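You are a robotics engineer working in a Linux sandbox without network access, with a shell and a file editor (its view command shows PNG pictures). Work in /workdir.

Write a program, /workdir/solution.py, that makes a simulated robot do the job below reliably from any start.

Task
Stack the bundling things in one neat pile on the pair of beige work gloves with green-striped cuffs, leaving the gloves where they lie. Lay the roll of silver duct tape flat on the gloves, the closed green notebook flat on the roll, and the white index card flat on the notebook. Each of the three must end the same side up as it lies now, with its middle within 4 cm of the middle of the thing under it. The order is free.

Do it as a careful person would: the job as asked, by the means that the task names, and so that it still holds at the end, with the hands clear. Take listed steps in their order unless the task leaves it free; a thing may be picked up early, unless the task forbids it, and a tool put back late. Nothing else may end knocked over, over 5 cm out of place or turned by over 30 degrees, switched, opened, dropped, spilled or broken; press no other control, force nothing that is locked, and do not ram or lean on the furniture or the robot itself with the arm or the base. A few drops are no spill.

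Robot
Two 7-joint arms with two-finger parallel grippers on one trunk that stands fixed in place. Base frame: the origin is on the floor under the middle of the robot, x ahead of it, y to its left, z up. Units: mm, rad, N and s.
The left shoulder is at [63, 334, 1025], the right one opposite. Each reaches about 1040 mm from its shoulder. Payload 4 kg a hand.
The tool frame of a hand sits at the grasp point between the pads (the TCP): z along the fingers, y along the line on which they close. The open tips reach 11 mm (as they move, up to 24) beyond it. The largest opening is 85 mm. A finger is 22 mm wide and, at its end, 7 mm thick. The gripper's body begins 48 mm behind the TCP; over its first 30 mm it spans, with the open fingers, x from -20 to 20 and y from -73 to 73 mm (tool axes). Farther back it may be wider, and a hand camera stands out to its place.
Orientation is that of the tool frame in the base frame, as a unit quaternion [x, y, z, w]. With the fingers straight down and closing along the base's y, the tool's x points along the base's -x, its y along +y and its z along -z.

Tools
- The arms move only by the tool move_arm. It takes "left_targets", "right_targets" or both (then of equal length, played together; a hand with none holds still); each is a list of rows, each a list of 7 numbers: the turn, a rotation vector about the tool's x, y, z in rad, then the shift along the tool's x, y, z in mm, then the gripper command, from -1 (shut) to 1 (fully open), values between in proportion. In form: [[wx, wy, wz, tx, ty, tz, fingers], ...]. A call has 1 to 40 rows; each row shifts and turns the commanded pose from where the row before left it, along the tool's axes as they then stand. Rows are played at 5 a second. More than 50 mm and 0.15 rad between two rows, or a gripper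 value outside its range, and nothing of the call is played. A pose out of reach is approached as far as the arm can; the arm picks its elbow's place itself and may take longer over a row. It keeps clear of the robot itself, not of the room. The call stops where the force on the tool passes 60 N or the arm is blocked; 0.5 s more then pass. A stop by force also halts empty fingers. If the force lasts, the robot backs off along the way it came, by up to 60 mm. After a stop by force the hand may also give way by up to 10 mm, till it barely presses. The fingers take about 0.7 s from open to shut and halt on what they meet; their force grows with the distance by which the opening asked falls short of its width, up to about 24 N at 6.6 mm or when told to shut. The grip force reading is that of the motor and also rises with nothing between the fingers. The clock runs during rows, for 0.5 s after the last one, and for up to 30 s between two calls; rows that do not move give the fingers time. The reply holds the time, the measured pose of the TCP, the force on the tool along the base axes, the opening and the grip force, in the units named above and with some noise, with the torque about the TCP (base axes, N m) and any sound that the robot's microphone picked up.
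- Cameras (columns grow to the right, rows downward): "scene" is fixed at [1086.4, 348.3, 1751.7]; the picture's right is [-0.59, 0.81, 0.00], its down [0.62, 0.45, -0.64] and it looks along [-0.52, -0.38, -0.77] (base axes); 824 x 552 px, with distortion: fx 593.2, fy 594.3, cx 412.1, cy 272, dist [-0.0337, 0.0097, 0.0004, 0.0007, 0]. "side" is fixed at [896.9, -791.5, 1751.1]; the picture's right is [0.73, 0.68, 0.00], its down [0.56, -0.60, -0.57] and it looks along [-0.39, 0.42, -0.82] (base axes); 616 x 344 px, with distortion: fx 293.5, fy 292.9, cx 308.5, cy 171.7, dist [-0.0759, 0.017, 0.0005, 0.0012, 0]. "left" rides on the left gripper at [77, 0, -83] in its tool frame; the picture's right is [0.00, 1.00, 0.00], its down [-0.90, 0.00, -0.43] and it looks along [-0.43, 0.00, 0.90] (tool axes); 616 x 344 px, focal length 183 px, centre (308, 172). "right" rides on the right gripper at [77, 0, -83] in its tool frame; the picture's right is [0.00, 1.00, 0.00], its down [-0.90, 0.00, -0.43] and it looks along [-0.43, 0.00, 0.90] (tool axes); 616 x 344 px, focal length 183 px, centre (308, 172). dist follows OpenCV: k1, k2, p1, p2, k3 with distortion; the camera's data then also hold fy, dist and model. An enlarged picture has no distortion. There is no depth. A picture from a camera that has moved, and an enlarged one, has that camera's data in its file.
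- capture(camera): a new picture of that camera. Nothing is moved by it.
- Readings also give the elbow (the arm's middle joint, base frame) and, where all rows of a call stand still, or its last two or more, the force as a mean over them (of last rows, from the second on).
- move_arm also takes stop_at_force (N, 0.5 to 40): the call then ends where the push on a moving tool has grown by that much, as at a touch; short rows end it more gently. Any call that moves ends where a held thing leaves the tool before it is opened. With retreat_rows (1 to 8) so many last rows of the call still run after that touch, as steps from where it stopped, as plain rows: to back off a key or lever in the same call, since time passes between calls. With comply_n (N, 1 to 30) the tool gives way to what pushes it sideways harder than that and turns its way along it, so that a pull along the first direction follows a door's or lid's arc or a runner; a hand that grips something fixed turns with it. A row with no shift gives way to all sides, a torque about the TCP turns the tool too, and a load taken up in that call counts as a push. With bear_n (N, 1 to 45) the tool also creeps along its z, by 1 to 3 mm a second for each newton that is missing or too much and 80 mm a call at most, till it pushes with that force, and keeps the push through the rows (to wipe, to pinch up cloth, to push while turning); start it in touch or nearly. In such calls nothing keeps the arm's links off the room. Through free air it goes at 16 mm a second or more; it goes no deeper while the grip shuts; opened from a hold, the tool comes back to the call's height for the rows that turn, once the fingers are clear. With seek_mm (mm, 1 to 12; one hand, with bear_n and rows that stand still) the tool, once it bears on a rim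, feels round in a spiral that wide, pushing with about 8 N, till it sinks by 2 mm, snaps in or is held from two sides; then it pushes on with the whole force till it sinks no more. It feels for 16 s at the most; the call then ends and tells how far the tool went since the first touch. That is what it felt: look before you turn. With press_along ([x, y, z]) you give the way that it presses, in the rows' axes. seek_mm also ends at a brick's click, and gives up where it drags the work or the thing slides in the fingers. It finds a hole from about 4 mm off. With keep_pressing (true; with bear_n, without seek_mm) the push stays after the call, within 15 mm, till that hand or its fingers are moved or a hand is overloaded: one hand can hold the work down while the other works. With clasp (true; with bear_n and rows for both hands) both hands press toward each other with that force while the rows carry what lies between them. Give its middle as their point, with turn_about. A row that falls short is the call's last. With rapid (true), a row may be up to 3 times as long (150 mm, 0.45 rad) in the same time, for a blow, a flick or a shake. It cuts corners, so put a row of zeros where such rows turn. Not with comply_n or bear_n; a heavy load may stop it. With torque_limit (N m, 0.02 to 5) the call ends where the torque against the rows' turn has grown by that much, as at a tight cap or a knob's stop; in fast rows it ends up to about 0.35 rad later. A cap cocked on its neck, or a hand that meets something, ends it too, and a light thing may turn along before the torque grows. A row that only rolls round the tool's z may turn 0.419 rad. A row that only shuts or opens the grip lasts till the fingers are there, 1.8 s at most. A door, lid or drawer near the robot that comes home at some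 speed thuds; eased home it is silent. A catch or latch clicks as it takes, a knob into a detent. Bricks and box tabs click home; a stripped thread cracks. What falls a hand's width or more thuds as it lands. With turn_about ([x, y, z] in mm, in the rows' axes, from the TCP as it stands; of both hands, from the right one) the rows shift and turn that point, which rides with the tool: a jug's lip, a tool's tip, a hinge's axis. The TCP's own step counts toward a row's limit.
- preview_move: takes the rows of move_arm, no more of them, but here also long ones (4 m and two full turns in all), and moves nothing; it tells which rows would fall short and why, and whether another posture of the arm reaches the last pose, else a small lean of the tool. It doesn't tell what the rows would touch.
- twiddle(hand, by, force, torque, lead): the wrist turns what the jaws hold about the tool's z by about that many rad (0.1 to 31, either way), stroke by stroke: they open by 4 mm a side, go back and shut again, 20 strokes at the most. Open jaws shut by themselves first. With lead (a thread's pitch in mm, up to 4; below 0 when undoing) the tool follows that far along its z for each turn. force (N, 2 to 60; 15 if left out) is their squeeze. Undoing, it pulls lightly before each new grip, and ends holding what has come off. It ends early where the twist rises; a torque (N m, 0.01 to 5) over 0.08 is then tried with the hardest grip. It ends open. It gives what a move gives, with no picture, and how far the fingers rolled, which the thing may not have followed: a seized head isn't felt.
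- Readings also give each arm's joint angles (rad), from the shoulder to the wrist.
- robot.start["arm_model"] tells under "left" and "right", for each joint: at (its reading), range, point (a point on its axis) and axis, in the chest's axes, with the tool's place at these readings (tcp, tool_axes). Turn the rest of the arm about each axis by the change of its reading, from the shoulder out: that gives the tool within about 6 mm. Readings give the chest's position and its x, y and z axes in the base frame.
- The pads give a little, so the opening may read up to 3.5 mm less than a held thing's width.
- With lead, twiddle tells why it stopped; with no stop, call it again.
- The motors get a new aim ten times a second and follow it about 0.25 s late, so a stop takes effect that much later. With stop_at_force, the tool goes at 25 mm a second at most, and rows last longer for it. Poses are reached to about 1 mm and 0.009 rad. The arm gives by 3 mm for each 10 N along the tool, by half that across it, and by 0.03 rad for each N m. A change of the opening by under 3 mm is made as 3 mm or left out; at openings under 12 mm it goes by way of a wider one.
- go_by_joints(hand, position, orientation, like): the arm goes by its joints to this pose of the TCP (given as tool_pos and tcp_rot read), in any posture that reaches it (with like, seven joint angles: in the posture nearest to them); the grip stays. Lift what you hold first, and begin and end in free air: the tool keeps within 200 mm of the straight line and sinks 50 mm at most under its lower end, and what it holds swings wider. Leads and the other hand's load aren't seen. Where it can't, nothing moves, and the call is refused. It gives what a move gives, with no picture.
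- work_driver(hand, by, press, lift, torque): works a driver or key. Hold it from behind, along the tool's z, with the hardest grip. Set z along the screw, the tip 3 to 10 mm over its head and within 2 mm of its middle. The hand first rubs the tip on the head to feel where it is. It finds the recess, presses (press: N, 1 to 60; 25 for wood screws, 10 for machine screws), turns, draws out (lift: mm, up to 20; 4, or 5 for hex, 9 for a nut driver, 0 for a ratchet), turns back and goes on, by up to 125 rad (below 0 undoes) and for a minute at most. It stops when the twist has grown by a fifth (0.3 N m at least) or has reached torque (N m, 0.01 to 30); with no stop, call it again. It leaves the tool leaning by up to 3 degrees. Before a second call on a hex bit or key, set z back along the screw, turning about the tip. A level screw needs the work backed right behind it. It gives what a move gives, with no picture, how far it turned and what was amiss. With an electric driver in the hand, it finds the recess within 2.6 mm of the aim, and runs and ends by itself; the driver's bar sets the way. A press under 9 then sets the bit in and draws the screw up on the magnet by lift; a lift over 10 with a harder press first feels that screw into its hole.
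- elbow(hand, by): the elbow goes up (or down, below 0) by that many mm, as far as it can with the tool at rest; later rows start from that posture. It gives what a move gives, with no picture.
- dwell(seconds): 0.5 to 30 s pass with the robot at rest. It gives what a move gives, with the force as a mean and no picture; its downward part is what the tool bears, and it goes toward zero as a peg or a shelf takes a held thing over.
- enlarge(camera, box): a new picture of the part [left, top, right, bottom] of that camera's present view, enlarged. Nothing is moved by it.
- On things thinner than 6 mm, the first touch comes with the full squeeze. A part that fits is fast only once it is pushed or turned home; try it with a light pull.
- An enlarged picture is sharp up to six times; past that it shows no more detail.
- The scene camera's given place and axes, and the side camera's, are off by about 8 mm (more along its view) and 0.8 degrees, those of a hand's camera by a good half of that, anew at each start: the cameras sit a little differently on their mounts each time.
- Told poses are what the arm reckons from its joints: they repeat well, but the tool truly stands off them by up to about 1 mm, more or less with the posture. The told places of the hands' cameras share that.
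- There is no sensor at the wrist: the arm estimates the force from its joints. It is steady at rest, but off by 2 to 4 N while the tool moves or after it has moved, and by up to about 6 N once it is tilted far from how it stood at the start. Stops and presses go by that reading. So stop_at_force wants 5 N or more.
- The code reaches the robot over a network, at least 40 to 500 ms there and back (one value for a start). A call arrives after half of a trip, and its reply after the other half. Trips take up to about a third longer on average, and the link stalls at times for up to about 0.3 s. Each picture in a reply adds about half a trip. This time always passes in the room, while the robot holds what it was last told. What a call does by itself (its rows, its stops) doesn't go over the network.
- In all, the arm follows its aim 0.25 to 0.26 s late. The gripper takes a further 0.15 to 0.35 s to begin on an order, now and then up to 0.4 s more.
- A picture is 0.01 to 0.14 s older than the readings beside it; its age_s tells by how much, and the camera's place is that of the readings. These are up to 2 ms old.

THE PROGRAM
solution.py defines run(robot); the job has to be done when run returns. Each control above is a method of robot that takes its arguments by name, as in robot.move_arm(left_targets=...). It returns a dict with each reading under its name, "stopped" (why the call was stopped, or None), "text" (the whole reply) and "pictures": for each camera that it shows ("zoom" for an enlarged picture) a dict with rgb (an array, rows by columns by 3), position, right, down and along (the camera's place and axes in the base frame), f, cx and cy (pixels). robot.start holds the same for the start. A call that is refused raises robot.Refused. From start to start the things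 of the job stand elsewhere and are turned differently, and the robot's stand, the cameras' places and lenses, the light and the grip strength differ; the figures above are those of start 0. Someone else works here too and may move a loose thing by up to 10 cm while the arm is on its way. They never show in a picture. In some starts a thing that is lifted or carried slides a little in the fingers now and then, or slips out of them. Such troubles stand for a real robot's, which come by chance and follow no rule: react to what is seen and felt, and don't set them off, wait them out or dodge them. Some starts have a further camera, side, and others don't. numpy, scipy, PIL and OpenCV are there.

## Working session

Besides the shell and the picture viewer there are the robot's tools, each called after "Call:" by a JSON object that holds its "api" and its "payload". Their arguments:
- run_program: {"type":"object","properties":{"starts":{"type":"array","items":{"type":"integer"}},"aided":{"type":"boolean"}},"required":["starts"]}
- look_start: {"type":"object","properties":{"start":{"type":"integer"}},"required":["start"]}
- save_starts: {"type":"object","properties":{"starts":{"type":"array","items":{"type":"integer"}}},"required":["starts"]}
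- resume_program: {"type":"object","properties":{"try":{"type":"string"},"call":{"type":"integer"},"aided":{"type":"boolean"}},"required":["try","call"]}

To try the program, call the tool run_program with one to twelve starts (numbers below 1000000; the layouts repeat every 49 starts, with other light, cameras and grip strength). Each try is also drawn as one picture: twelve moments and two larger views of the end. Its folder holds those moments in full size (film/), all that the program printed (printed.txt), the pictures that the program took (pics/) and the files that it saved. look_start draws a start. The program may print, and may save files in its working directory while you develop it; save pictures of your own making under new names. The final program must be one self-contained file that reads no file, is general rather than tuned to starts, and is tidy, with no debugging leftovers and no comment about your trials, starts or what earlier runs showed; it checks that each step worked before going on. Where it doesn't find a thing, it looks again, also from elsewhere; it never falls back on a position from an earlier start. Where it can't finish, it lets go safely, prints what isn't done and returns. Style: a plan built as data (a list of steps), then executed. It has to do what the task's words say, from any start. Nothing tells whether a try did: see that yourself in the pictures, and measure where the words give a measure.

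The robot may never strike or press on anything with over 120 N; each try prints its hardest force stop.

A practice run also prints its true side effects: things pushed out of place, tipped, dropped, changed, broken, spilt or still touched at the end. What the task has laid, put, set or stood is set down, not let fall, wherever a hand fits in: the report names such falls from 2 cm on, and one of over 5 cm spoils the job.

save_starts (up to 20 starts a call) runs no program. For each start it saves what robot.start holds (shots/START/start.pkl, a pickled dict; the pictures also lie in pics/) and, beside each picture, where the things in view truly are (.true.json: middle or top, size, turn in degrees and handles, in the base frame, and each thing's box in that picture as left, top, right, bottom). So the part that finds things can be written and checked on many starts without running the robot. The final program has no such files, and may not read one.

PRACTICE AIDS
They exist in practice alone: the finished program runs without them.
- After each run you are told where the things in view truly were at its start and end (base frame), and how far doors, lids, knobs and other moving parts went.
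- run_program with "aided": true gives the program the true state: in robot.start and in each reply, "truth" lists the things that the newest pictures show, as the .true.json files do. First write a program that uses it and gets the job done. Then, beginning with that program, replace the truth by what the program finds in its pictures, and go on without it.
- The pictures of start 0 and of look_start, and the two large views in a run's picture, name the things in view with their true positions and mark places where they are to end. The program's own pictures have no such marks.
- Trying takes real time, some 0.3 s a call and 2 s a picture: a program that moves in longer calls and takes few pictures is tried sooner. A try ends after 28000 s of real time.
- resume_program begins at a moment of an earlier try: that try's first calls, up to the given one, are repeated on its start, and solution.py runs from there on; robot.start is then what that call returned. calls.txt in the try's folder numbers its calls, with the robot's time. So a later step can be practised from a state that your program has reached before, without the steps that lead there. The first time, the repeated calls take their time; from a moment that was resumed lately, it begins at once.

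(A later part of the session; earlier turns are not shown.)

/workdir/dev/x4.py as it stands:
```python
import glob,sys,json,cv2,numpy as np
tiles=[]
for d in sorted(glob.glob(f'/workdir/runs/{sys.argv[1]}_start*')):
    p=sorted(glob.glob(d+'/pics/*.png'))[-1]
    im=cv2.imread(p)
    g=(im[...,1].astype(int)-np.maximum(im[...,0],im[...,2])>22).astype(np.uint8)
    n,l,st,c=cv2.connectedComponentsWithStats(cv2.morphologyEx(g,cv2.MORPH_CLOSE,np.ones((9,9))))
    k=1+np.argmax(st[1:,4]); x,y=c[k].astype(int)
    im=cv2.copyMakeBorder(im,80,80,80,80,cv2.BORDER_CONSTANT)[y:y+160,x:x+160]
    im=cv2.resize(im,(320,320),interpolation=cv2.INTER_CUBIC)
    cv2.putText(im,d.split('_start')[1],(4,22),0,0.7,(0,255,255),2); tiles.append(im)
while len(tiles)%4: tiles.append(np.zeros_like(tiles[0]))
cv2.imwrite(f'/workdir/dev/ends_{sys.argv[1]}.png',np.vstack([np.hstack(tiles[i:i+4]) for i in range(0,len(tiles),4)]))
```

View /workdir/dev/ends_035.png

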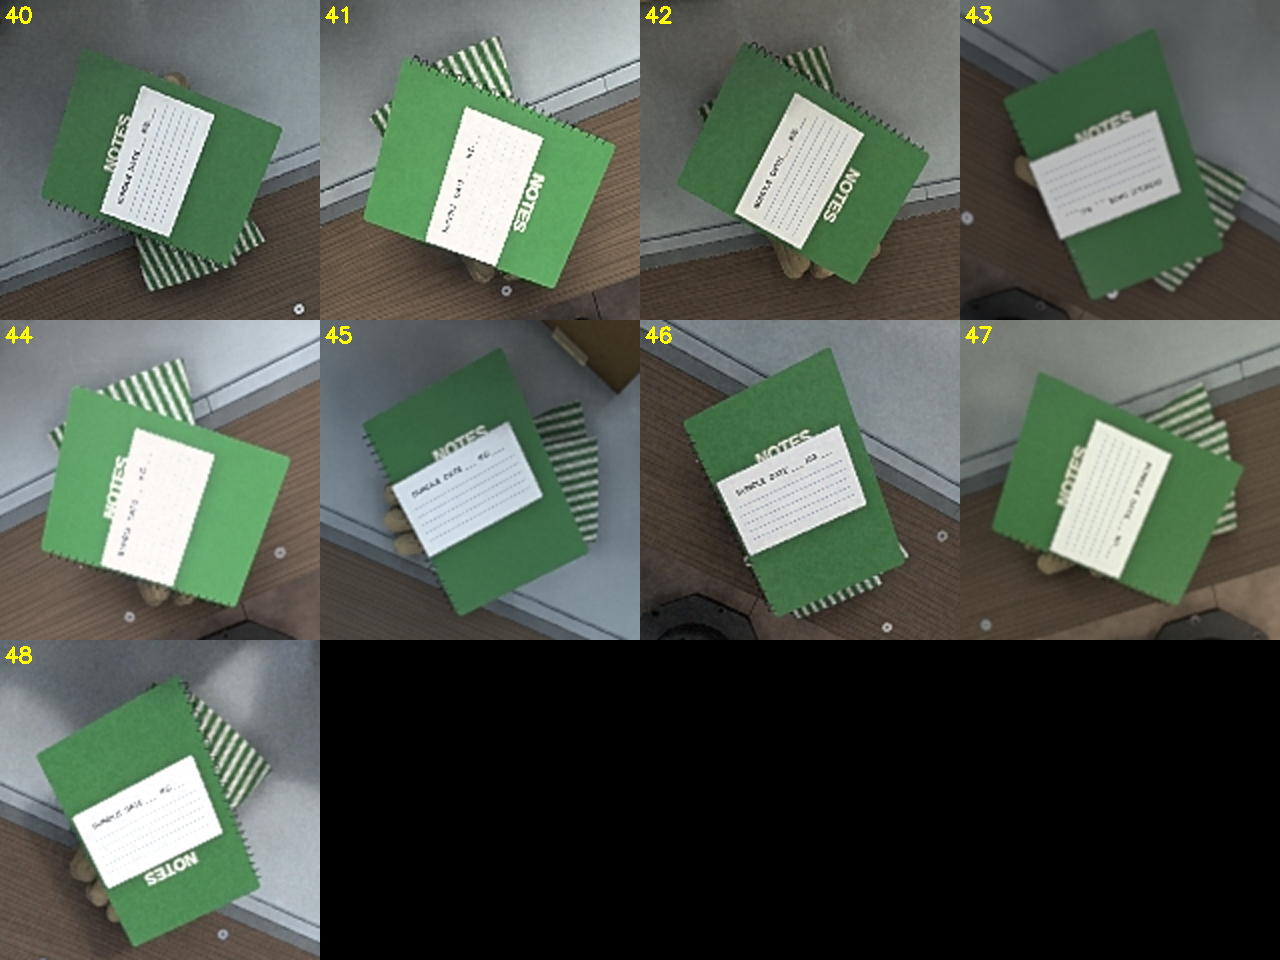

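Call:
{"api": "run_program", "payload": {"starts": [1003,2718,31415,4242,50505,6180,77777,8128,90210,123456,271828,999331]}}

```text
start 1003: the program ran to its end; ended at 403 s after 196 calls; force stops 0; side effects: none; picture: runs/036_start1003/film.png
truly, at the start (base frame, mm): duct tape middle [793.0, -450.0, 744.0], turned 174.0 degrees; work gloves middle [772.0, 12.0, 733.0], turned -48.0 degrees; notebook middle [567.0, -569.0, 726.0], turned -137.0 degrees; bundle card middle [632.0, 254.0, 721.0], turned 146.0 degrees; ball of twine middle [890.0, -580.0, 755.0], turned -90.0 degrees; marker pen middle [810.0, -740.0, 729.0], turned -102.0 degrees
truly, at the end (base frame, mm): duct tape middle [779.0, 7.0, 770.0], turned -152.0 degrees; work gloves middle [772.0, 12.0, 733.0], turned -48.0 degrees; notebook middle [778.0, 10.0, 801.0], turned -40.0 degrees; bundle card middle [777.0, 14.0, 808.0], turned 141.0 degrees
truly, parts that move: red carton top front flap turns from 90 (shut) to 0 (open) degrees: -52.1 at the start, -52.1 to -52.1 on the way, -52.1 at the end; green-marked carton top front flap turns from 90 (shut) to 0 (open) degrees: -1 at the start, -1 to -1 on the way, -1 at the end; foil-lined carton top front flap turns from 90 (shut) to 0 (open) degrees: -35 at the start, -35 to -35 on the way, -35 at the end; red carton top right flap turns from 90 (shut) to 0 (open) degrees: 50.2 at the start, 50.2 to 50.2 on the way, 50.2 at the end; green-marked carton tape length turns from 0 (shut) to 165 (open) degrees: -90.2 at the start, -90.2 to -90.2 on the way, -90.2 at the end; red carton top left flap turns from 90 (shut) to 0 (open) degrees: 27 at the start, 27 to 27 on the way, 27 at the end; red carton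 tape length turns from 0 (shut) to 165 (open) degrees: -0.1 at the start, -0.1 to -0.1 on the way, -0.1 at the end; small carton top front flap turns from 90 (shut) to 0 (open) degrees: 48 at the start, 48 to 48 on the way, 48 at the end
Trouble in 'lay the tape on the gloves': the right hand did not get there: stopped in row 12 (right hand): the held thing left the tool; the commanded pose is now the measured one
Done: the tape, the notebook and the card lie on the gloves.

start 2718: the program ran to its end; ended at 404 s after 189 calls; force stops 0; side effects: none; picture: runs/036_start2718/film.png
truly, at the start (base frame, mm): duct tape middle [793.0, -450.0, 744.0], turned 174.0 degrees; work gloves middle [772.0, 12.0, 733.0], turned -48.0 degrees; notebook middle [567.0, -569.0, 726.0], turned -137.0 degrees; bundle card middle [632.0, 254.0, 721.0], turned 146.0 degrees; ball of twine middle [890.0, -580.0, 755.0], turned -90.0 degrees; marker pen middle [810.0, -740.0, 729.0], turned -102.0 degrees; small carton middle [968.0, -336.0, 789.0], turned -78.0 degrees; small carton top front flap middle [993.0, -331.0, 875.0], turned to 48.0 degrees (shut 90.0, open 0.0)
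truly, at the end (base frame, mm): duct tape middle [779.0, 9.0, 770.0], turned -147.0 degrees; work gloves middle [772.0, 12.0, 733.0], turned -48.0 degrees; notebook middle [778.0, 11.0, 801.0], turned -40.0 degrees; bundle card middle [778.0, 14.0, 808.0], turned 140.0 degrees
truly, parts that move: small carton top front flap turns from 90 (shut) to 0 (open) degrees: 48 at the start, 48 to 48 on the way, 48 at the end; red carton top front flap turns from 90 (shut) to 0 (open) degrees: -52.1 at the start, -52.1 to -52.1 on the way, -52.1 at the end; green-marked carton top front flap turns from 90 (shut) to 0 (open) degrees: -1 at the start, -1 to -1 on the way, -1 at the end; foil-lined carton top front flap turns from 90 (shut) to 0 (open) degrees: -35 at the start, -35 to -35 on the way, -35 at the end; red carton top right flap turns from 90 (shut) to 0 (open) degrees: 50.2 at the start, 50.2 to 50.2 on the way, 50.2 at the end; green-marked carton tape length turns from 0 (shut) to 165 (open) degrees: -90.2 at the start, -90.2 to -90.2 on the way, -90.2 at the end; red carton tape length turns from 0 (shut) to 165 (open) degrees: -0.1 at the start, -0.1 to -0.1 on the way, -0.1 at the end; red carton top left flap turns from 90 (shut) to 0 (open) degrees: 27 at the start, 27 to 27 on the way, 27 at the end
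Done: the tape, the notebook and the card lie on the gloves.

start 31415: the program ran to its end; ended at 544 s after 256 calls; force stops 0; side effects: none; picture: runs/036_start31415/film.png
truly, at the start (base frame, mm): duct tape middle [826.0, -369.0, 744.0], turned 12.0 degrees; work gloves middle [750.0, -130.0, 733.0], turned -154.0 degrees; notebook middle [644.0, -517.0, 726.0], turned 171.0 degrees; bundle card middle [593.0, 516.0, 721.0], turned -98.0 degrees
truly, at the end (base frame, mm): duct tape middle [751.0, -135.0, 770.0], turned 35.0 degrees; work gloves middle [750.0, -130.0, 733.0], turned -154.0 degrees; notebook middle [753.0, -138.0, 801.0], turned 140.0 degrees; bundle card middle [744.0, -126.0, 808.0], turned -40.0 degrees
truly, parts that move: red carton top front flap turns from 90 (shut) to 0 (open) degrees: -52.1 at the start, -52.1 to -52.1 on the way, -52.1 at the end; green-marked carton top front flap turns from 90 (shut) to 0 (open) degrees: -1 at the start, -1 to -1 on the way, -1 at the end; red carton top right flap turns from 90 (shut) to 0 (open) degrees: 50.2 at the start, 50.2 to 50.2 on the way, 50.2 at the end; red carton tape length turns from 0 (shut) to 165 (open) degrees: -0.1 at the start, -0.1 to -0.1 on the way, -0.1 at the end; red carton bottom front flap turns from 90 (shut) to 0 (open) degrees: 89.9 at the start, 89.9 to 89.9 on the way, 89.9 at the end; red carton top left flap turns from 90 (shut) to 0 (open) degrees: 27 at the start, 27 to 27 on the way, 27 at the end; small carton top front flap turns from 90 (shut) to 0 (open) degrees: 48 at the start, 48 to 48 on the way, 48 at the end; plain carton top front flap turns from 90 (shut) to 0 (open) degrees: 2 at the start, 2 to 2 on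 the way, 2 at the end
Trouble in 'lay the tape on the gloves': the right hand did not get there: stopped in row 5 (right hand): the held thing left the tool; the commanded pose is now the measured one
Trouble in 'lay the card on the notebook': the left hand did not get there: stopped in row 28 (left hand): the held thing left the tool; the commanded pose is now the measured one
Done: the tape, the notebook and the card lie on the gloves.

start 4242: the program ran to its end; ended at 348 s after 183 calls; force stops 0; side effects: none; picture: runs/036_start4242/film.png
truly, at the start (base frame, mm): duct tape middle [846.0, -402.0, 744.0], turned -92.0 degrees; work gloves middle [866.0, 19.0, 733.0], turned -122.0 degrees; notebook middle [616.0, -590.0, 726.0], turned 142.0 degrees; bundle card middle [643.0, 287.0, 721.0], turned 104.0 degrees
truly, at the end (base frame, mm): duct tape middle [856.0, 23.0, 770.0], turned -68.0 degrees; work gloves middle [866.0, 19.0, 733.0], turned -122.0 degrees; notebook middle [856.0, 20.0, 801.0], turned 140.0 degrees; bundle card middle [852.0, 27.0, 808.0], turned 139.0 degrees
truly, parts that move: red carton top front flap turns from 90 (shut) to 0 (open) degrees: -52.1 at the start, -52.1 to -52.1 on the way, -52.1 at the end; green-marked carton top front flap turns from 90 (shut) to 0 (open) degrees: -1 at the start, -1 to -1 on the way, -1 at the end; red carton tape length turns from 0 (shut) to 165 (open) degrees: -0.1 at the start, -0.1 to -0.1 on the way, -0.1 at the end; small carton top front flap turns from 90 (shut) to 0 (open) degrees: 48 at the start, 48 to 48 on the way, 48 at the end; foil-lined carton top front flap turns from 90 (shut) to 0 (open) degrees: -35 at the start, -35 to -35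 on the way, -35 at the end; plain carton top front flap turns from 90 (shut) to 0 (open) degrees: 2 at the start, 2 to 2 on the way, 2 at the end; green-marked carton tape length turns from 0 (shut) to 165 (open) degrees: -90.2 at the start, -90.2 to -90.2 on the way, -90.2 at the end; small carton tape length turns from 0 (shut) to 165 (open) degrees: -90.1 at the start, -90.1 to -90.1 on the way, -90.1 at the end
Done: the tape, the notebook and the card lie on the gloves.

start 50505: the program ran to its end; ended at 342 s after 188 calls; force stops 0; side effects: none; picture: runs/036_start50505/film.png
truly, at the start (base frame, mm): duct tape middle [786.0, -308.0, 744.0], turned 119.0 degrees; work gloves middle [570.0, -210.0, 733.0], turned 69.0 degrees; notebook middle [631.0, -573.0, 726.0], turned -60.0 degrees; bundle card middle [812.0, 144.0, 721.0], turned -138.0 degrees
truly, at the end (base frame, mm): duct tape middle [576.0, -207.0, 770.0], turned 130.0 degrees; work gloves middle [570.0, -210.0, 733.0], turned 69.0 degrees; notebook middle [575.0, -204.0, 801.0], turned -40.0 degrees; bundle card middle [569.0, -196.0, 808.0], turned 139.0 degrees
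truly, parts that move: red carton top front flap turns from 90 (shut) to 0 (open) degrees: -52.1 at the start, -52.1 to -52.1 on the way, -52.1 at the end; green-marked carton top front flap turns from 90 (shut) to 0 (open) degrees: -1 at the start, -1 to -1 on the way, -1 at the end; red carton top right flap turns from 90 (shut) to 0 (open) degrees: 50.2 at the start, 50.2 to 50.2 on the way, 50.2 at the end; red carton tape length turns from 0 (shut) to 165 (open) degrees: -0.1 at the start, -0.1 to -0.1 on the way, -0.1 at the end; red carton top left flap turns from 90 (shut) to 0 (open) degrees: 27 at the start, 27 to 27 on the way, 27 at the end; small carton top front flap turns from 90 (shut) to 0 (open) degrees: 48 at the start, 48 to 48 on the way, 48 at the end; plain carton top front flap turns from 90 (shut) to 0 (open) degrees: 2 at the start, 2 to 2 on the way, 2 at the end; small carton top left flap turns from 90 (shut) to 0 (open) degrees: -12 at the start, -12 to -12 on the way, -12 at the end
Done: the tape, the notebook and the card lie on the gloves.

start 6180: the program ran to its end; ended at 402 s after 183 calls; force stops 0; side effects: none; picture: runs/036_start6180/film.png
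truly, at the start (base frame, mm): duct tape middle [826.0, -369.0, 744.0], turned 12.0 degrees; work gloves middle [750.0, -130.0, 733.0], turned -154.0 degrees; notebook middle [644.0, -517.0, 726.0], turned 171.0 degrees; bundle card middle [593.0, 516.0, 721.0], turned -98.0 degrees
truly, at the end (base frame, mm): duct tape middle [749.0, -135.0, 770.0], turned 31.0 degrees; work gloves middle [750.0, -130.0, 733.0], turned -154.0 degrees; notebook middle [752.0, -138.0, 801.0], turned 140.0 degrees; bundle card middle [742.0, -125.0, 808.0], turned -39.0 degrees
truly, parts that move: red carton top front flap turns from 90 (shut) to 0 (open) degrees: -52.1 at the start, -52.1 to -52.1 on the way, -52.1 at the end; green-marked carton top front flap turns from 90 (shut) to 0 (open) degrees: -1 at the start, -1 to -1 on the way, -1 at the end; red carton top right flap turns from 90 (shut) to 0 (open) degrees: 50.2 at the start, 50.2 to 50.2 on the way, 50.2 at the end; red carton tape length turns from 0 (shut) to 165 (open) degrees: -0.1 at the start, -0.1 to -0.1 on the way, -0.1 at the end; red carton bottom front flap turns from 90 (shut) to 0 (open) degrees: 89.9 at the start, 89.9 to 89.9 on the way, 89.9 at the end; red carton top left flap turns from 90 (shut) to 0 (open) degrees: 27 at the start, 27 to 27 on the way, 27 at the end; small carton top front flap turns from 90 (shut) to 0 (open) degrees: 48 at the start, 48 to 48 on the way, 48 at the end; plain carton top front flap turns from 90 (shut) to 0 (open) degrees: 2 at the start, 2 to 2 on the way, 2 at the end
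Done: the tape, the notebook and the card lie on the gloves.

start 77777: the program ran to its end; ended at 385 s after 209 calls; force stops 0; side effects: none; picture: runs/036_start77777/film.png
truly, at the start (base frame, mm): duct tape middle [920.0, -154.0, 744.0], turned -55.0 degrees; work gloves middle [729.0, -71.0, 733.0], turned -90.0 degrees; notebook middle [786.0, -486.0, 726.0], turned -6.0 degrees; bundle card middle [775.0, 371.0, 721.0], turned -158.0 degrees
truly, at the end (base frame, mm): duct tape middle [728.0, -65.0, 770.0], turned -37.0 degrees; work gloves middle [729.0, -71.0, 733.0], turned -90.0 degrees; notebook middle [726.0, -64.0, 801.0], turned -40.0 degrees; bundle card middle [722.0, -55.0, 808.0], turned 141.0 degrees
truly, parts that move: red carton top front flap turns from 90 (shut) to 0 (open) degrees: -52.1 at the start, -52.1 to -52.1 on the way, -52.1 at the end; green-marked carton top front flap turns from 90 (shut) to 0 (open) degrees: -1 at the start, -1 to -1 on the way, -1 at the end; red carton tape length turns from 0 (shut) to 165 (open) degrees: -0.1 at the start, -0.1 to -0.1 on the way, -0.1 at the end; small carton top front flap turns from 90 (shut) to 0 (open) degrees: 48 at the start, 48 to 48 on the way, 48 at the end; plain carton top front flap turns from 90 (shut) to 0 (open) degrees: 2 at the start, 2 to 2 on the way, 2 at the end; foil-lined carton top front flap turns from 90 (shut) to 0 (open) degrees: -35 at the start, -35 to -35 on the way, -35 at the end; red carton top right flap turns from 90 (shut) to 0 (open) degrees: 50.2 at the start, 50.2 to 50.2 on the way, 50.2 at the end; green-marked carton tape length turns from 0 (shut) to 165 (open) degrees: -90.2 at the start, -90.2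 to -90.2 on the way, -90.2 at the end
Done: the tape, the notebook and the card lie on the gloves.

start 8128: the program ran to its end; ended at 383 s after 191 calls; force stops 0; side effects: none; picture: runs/036_start8128/film.png
truly, at the start (base frame, mm): duct tape middle [851.0, -420.0, 744.0], turned -8.0 degrees; work gloves middle [654.0, -36.0, 733.0], turned 86.0 degrees; notebook middle [558.0, -502.0, 726.0], turned -12.0 degrees; bundle card middle [622.0, 393.0, 721.0], turned 139.0 degrees
truly, at the end (base frame, mm): duct tape middle [656.0, -36.0, 770.0], turned 27.0 degrees; work gloves middle [654.0, -36.0, 733.0], turned 86.0 degrees; notebook middle [654.0, -34.0, 801.0], turned -40.0 degrees; bundle card middle [654.0, -28.0, 808.0], turned 139.0 degrees
truly, parts that move: red carton top front flap turns from 90 (shut) to 0 (open) degrees: -52.1 at the start, -52.1 to -52.1 on the way, -52.1 at the end; green-marked carton top front flap turns from 90 (shut) to 0 (open) degrees: -1 at the start, -1 to -1 on the way, -1 at the end; red carton top right flap turns from 90 (shut) to 0 (open) degrees: 50.2 at the start, 50.2 to 50.2 on the way, 50.2 at the end; red carton tape length turns from 0 (shut) to 165 (open) degrees: -0.1 at the start, -0.1 to -0.1 on the way, -0.1 at the end; red carton bottom front flap turns from 90 (shut) to 0 (open) degrees: 89.9 at the start, 89.9 to 89.9 on the way, 89.9 at the end; red carton top left flap turns from 90 (shut) to 0 (open) degrees: 27 at the start, 27 to 27 on the way, 27 at the end; small carton top front flap turns from 90 (shut) to 0 (open) degrees: 48 at the start, 48 to 48 on the way, 48 at the end; plain carton top front flap turns from 90 (shut) to 0 (open) degrees: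 2 at the start, 2 to 2 on the way, 2 at the end
Done: the tape, the notebook and the card lie on the gloves.

start 90210: the program ran to its end; ended at 334 s after 175 calls; force stops 0; side effects: none; picture: runs/036_start90210/film.png
truly, at the start (base frame, mm): duct tape middle [896.0, -181.0, 744.0], turned -177.0 degrees; work gloves middle [786.0, -2.0, 733.0], turned 164.0 degrees; notebook middle [592.0, -263.0, 726.0], turned -47.0 degrees; bundle card middle [758.0, 186.0, 721.0], turned -164.0 degrees
truly, at the end (base frame, mm): duct tape middle [791.0, 0.0, 770.0], turned -166.0 degrees; work gloves middle [786.0, -2.0, 733.0], turned 164.0 degrees; notebook middle [789.0, 2.0, 801.0], turned -40.0 degrees; bundle card middle [787.0, 6.0, 808.0], turned 140.0 degrees
truly, parts that move: red carton top front flap turns from 90 (shut) to 0 (open) degrees: -52.1 at the start, -52.1 to -52.1 on the way, -52.1 at the end; green-marked carton top front flap turns from 90 (shut) to 0 (open) degrees: -1 at the start, -1 to -1 on the way, -1 at the end; red carton top right flap turns from 90 (shut) to 0 (open) degrees: 50.2 at the start, 50.2 to 50.2 on the way, 50.2 at the end; red carton tape length turns from 0 (shut) to 165 (open) degrees: -0.1 at the start, -0.1 to -0.1 on the way, -0.1 at the end; red carton top left flap turns from 90 (shut) to 0 (open) degrees: 27 at the start, 27 to 27 on the way, 27 at the end; small carton top front flap turns from 90 (shut) to 0 (open) degrees: 48 at the start, 48 to 48 on the way, 48 at the end; plain carton top front flap turns from 90 (shut) to 0 (open) degrees: 2 at the start, 2 to 2 on the way, 2 at the end; small carton top left flap turns from 90 (shut) to 0 (open) degrees: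 -12 at the start, -12 to -12 on the way, -12 at the end
Done: the tape, the notebook and the card lie on the gloves.

start 123456: the program ran to its end; ended at 340 s after 176 calls; force stops 0; side effects: none; picture: runs/036_start123456/film.png
truly, at the start (base frame, mm): duct tape middle [739.0, -482.0, 744.0], turned 119.0 degrees; work gloves middle [747.0, 85.0, 733.0], turned -173.0 degrees; notebook middle [603.0, -310.0, 726.0], turned -173.0 degrees; bundle card middle [701.0, 422.0, 721.0], turned -175.0 degrees
truly, at the end (base frame, mm): duct tape middle [748.0, 85.0, 770.0], turned 166.0 degrees; work gloves middle [747.0, 85.0, 733.0], turned -173.0 degrees; notebook middle [752.0, 83.0, 801.0], turned 140.0 degrees; bundle card middle [746.0, 90.0, 808.0], turned 141.0 degrees
truly, parts that move: red carton top front flap turns from 90 (shut) to 0 (open) degrees: -52.1 at the start, -52.1 to -52.1 on the way, -52.1 at the end; green-marked carton top front flap turns from 90 (shut) to 0 (open) degrees: -1 at the start, -1 to -1 on the way, -1 at the end; red carton tape length turns from 0 (shut) to 165 (open) degrees: -0.1 at the start, -0.1 to -0.1 on the way, -0.1 at the end; small carton top front flap turns from 90 (shut) to 0 (open) degrees: 48 at the start, 48 to 48 on the way, 48 at the end; foil-lined carton top front flap turns from 90 (shut) to 0 (open) degrees: -35 at the start, -35 to -35 on the way, -35 at the end; plain carton top front flap turns from 90 (shut) to 0 (open) degrees: 2 at the start, 2 to 2 on the way, 2 at the end; red carton side panel turns from 0 (shut) to 88 (open) degrees: -0 at the start, -0 to -0 on the way, -0 at the end; red carton far side panel turns from 0 (shut) to 88 (open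) degrees: 0 at the start, 0 to 0 on the way, 0 at the end
Done: the tape, the notebook and the card lie on the gloves.

start 271828: the program ran to its end; ended at 374 s after 185 calls; force stops 0; side effects: none; picture: runs/036_start271828/film.png
truly, at the start (base frame, mm): duct tape middle [739.0, -482.0, 744.0], turned 119.0 degrees; work gloves middle [747.0, 85.0, 733.0], turned -173.0 degrees; notebook middle [603.0, -310.0, 726.0], turned -173.0 degrees; bundle card middle [701.0, 422.0, 721.0], turned -175.0 degrees
truly, at the end (base frame, mm): duct tape middle [749.0, 90.0, 770.0], turned 166.0 degrees; work gloves middle [747.0, 85.0, 733.0], turned -173.0 degrees; notebook middle [752.0, 88.0, 801.0], turned 140.0 degrees; bundle card middle [749.0, 91.0, 808.0], turned 141.0 degrees
truly, parts that move: red carton top front flap turns from 90 (shut) to 0 (open) degrees: -52.1 at the start, -52.1 to -52.1 on the way, -52.1 at the end; green-marked carton top front flap turns from 90 (shut) to 0 (open) degrees: -1 at the start, -1 to -1 on the way, -1 at the end; red carton tape length turns from 0 (shut) to 165 (open) degrees: -0.1 at the start, -0.1 to -0.1 on the way, -0.1 at the end; small carton top front flap turns from 90 (shut) to 0 (open) degrees: 48 at the start, 48 to 48 on the way, 48 at the end; foil-lined carton top front flap turns from 90 (shut) to 0 (open) degrees: -35 at the start, -35 to -35 on the way, -35 at the end; plain carton top front flap turns from 90 (shut) to 0 (open) degrees: 2 at the start, 2 to 2 on the way, 2 at the end; red carton bottom front flap turns from 90 (shut) to 0 (open) degrees: 89.9 at the start, 89.9 to 89.9 on the way, 89.9 at the end; green-marked carton tape length turns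 from 0 (shut) to 165 (open) degrees: -90.2 at the start, -90.2 to -90.2 on the way, -90.2 at the end
Done: the tape, the notebook and the card lie on the gloves.

start 999331: the program ran to its end; ended at 369 s after 176 calls; force stops 0; side effects: none; picture: runs/036_start999331/film.png
truly, at the start (base frame, mm): duct tape middle [739.0, -482.0, 744.0], turned 119.0 degrees; work gloves middle [747.0, 85.0, 733.0], turned -173.0 degrees; notebook middle [603.0, -310.0, 726.0], turned -173.0 degrees; bundle card middle [701.0, 422.0, 721.0], turned -175.0 degrees
truly, at the end (base frame, mm): duct tape middle [748.0, 89.0, 770.0], turned 165.0 degrees; work gloves middle [747.0, 85.0, 733.0], turned -173.0 degrees; notebook middle [749.0, 88.0, 801.0], turned 140.0 degrees; bundle card middle [744.0, 95.0, 808.0], turned 140.0 degrees
truly, parts that move: red carton top front flap turns from 90 (shut) to 0 (open) degrees: -52.1 at the start, -52.1 to -52.1 on the way, -52.1 at the end; green-marked carton top front flap turns from 90 (shut) to 0 (open) degrees: -1 at the start, -1 to -1 on the way, -1 at the end; red carton tape length turns from 0 (shut) to 165 (open) degrees: -0.1 at the start, -0.1 to -0.1 on the way, -0.1 at the end; small carton top front flap turns from 90 (shut) to 0 (open) degrees: 48 at the start, 48 to 48 on the way, 48 at the end; small carton tape length turns from 0 (shut) to 165 (open) degrees: -90.1 at the start, -90.1 to -90.1 on the way, -90.1 at the end; foil-lined carton top front flap turns from 90 (shut) to 0 (open) degrees: -35 at the start, -35 to -35 on the way, -35 at the end; plain carton top front flap turns from 90 (shut) to 0 (open) degrees: 2 at the start, 2 to 2 on the way, 2 at the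 end; red carton bottom front flap turns from 90 (shut) to 0 (open) degrees: 89.9 at the start, 89.9 to 89.9 on the way, 89.9 at the end
Done: the tape, the notebook and the card lie on the gloves.
```

```bash
cd /workdir/dev; python x4.py 036; cmp /workdir/solution.py /workdir/runs/036_start31415/solution.py && cmp /workdir/solution.py /workdir/runs/035_start40/solution.py && echo unchanged; grep -c Trouble /workdir/runs/03[56]_*/printed.txt | grep -v ":0"; grep -n "#" /workdir/solution.py | cut -c1-150
```

```text
unchanged
/workdir/runs/035_start40/printed.txt:1
/workdir/runs/035_start44/printed.txt:1
/workdir/runs/035_start45/printed.txt:1
/workdir/runs/036_start1003/printed.txt:1
/workdir/runs/036_start31415/printed.txt:2
74:# ---------------------------------------------------------------- the things
132:# ---------------------------------------------------------------- seeing
336:# ---------------------------------------------------------------- moving
469:        # A hand that comes off what it pressed on ends short by the arm's give, and open fingers can then read
470:        # as a lost hold. Both are made good by going on.
510:# ---------------------------------------------------------------- the job
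525:    side: str  # the hand that does it
526:    spread: float  # the opening of the fingers that press on it
527:    berths: tuple  # the stretch of the edge where the level hand has room
528:    lane: float  # how far behind the edge it is turned
529:    inset: float  # how far behind the edge its middle ends
530:    yaw: float  # the way its length points there
531:    skew: float  # the angle from the level hand's heading to its length
532:    bite: float  # how far the fingers reach over it
533:    held: float  # the least opening that shows it in the fingers
534:    margin: float  # the room between the lower finger and what it is laid on
535:    sink: float  # how far the hand may go on below the height at which it should touch
573:    # Getting about
621:    # Finding
726:    # Holding
766:    # The tape
858:    # The notebook and the card
944:                # A pressed thing turns with the fingers only while it slides, so it is led round in small circles.
1030:# ---------------------------------------------------------------- the plan
```

View /workdir/dev/ends_036.png

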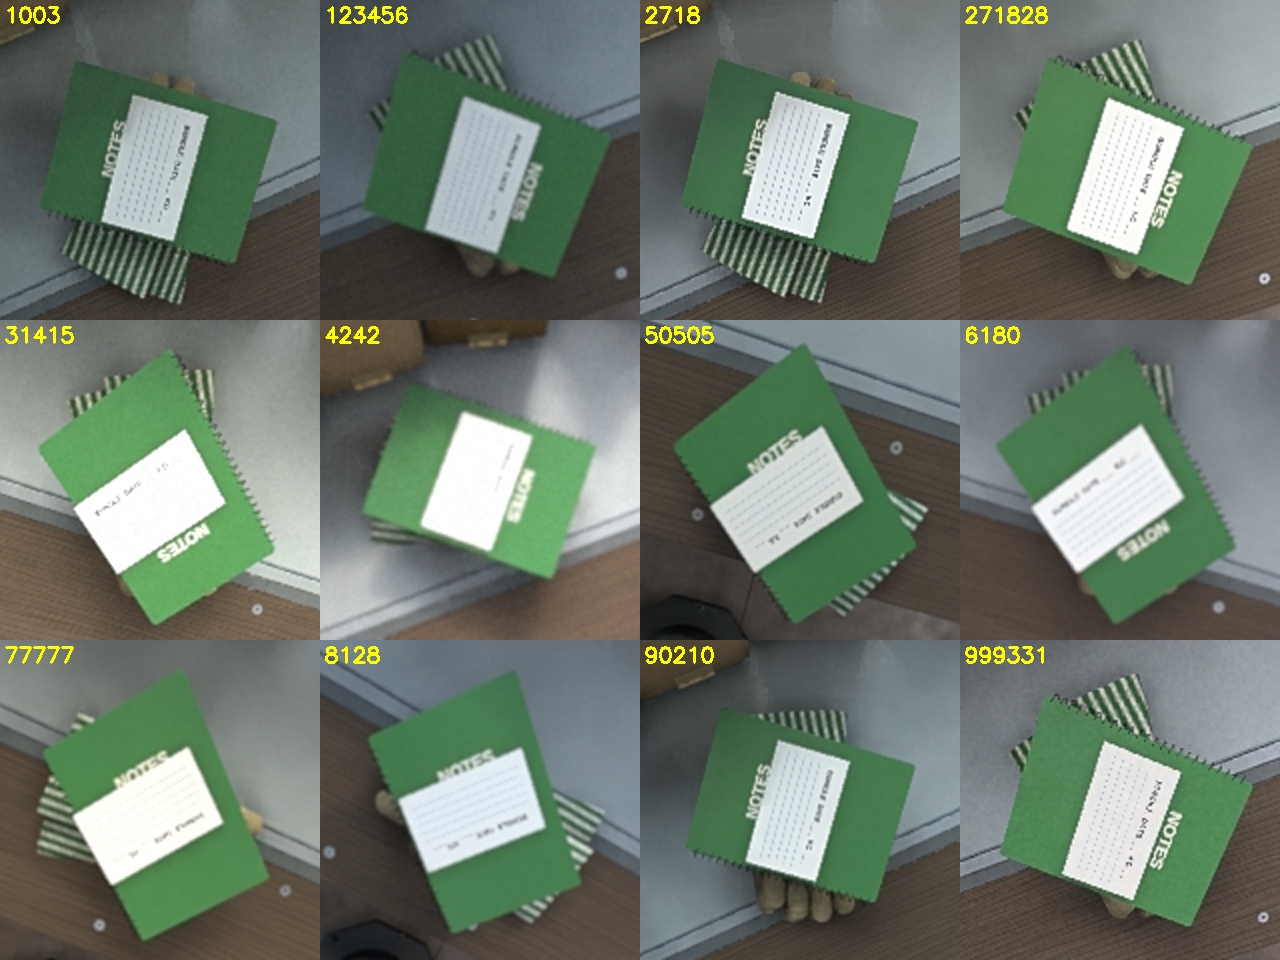

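View /workdir/runs/036_start31415/film.png

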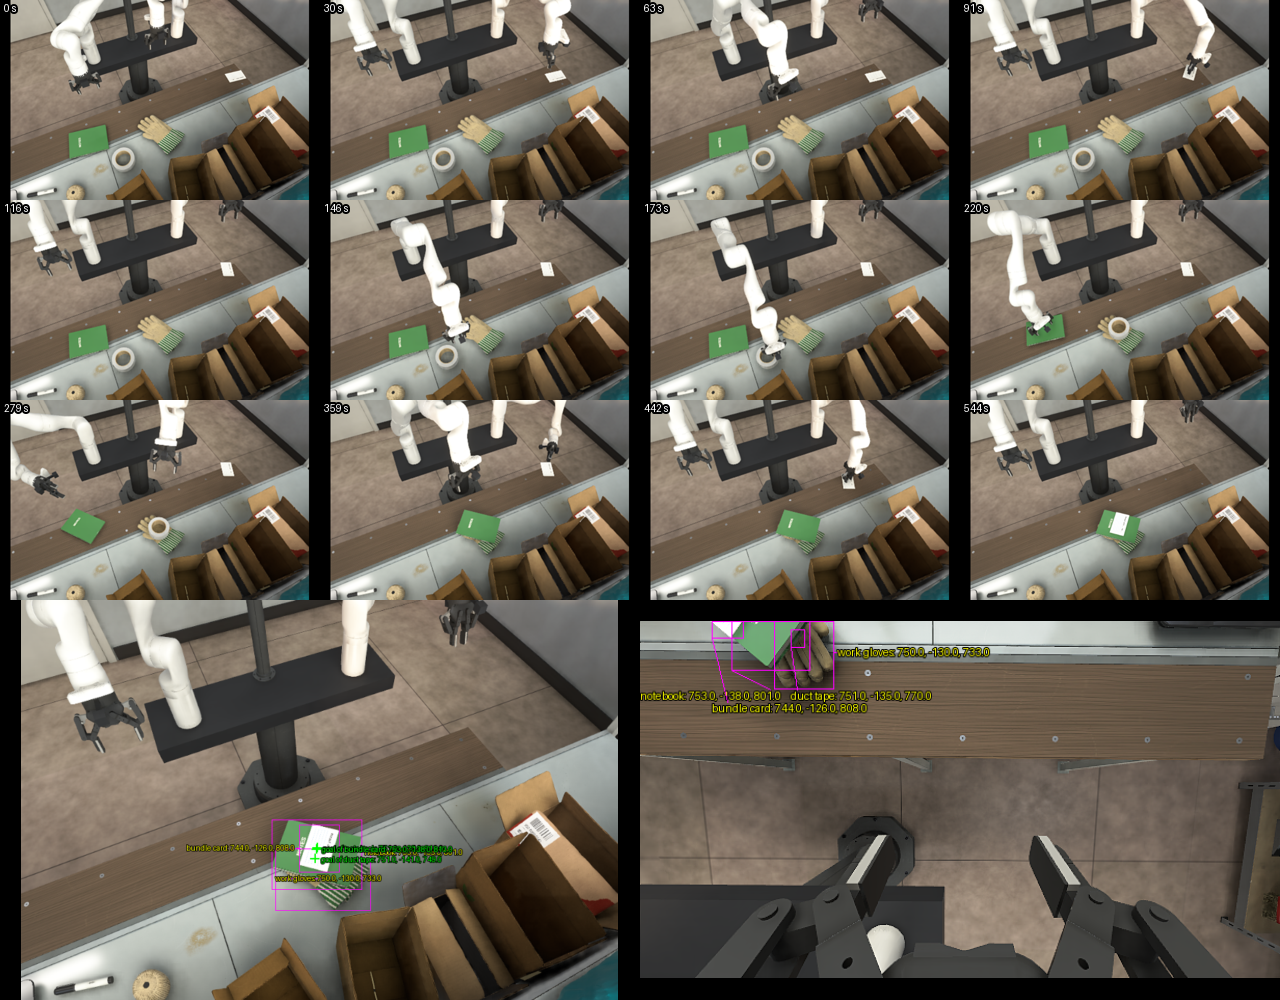

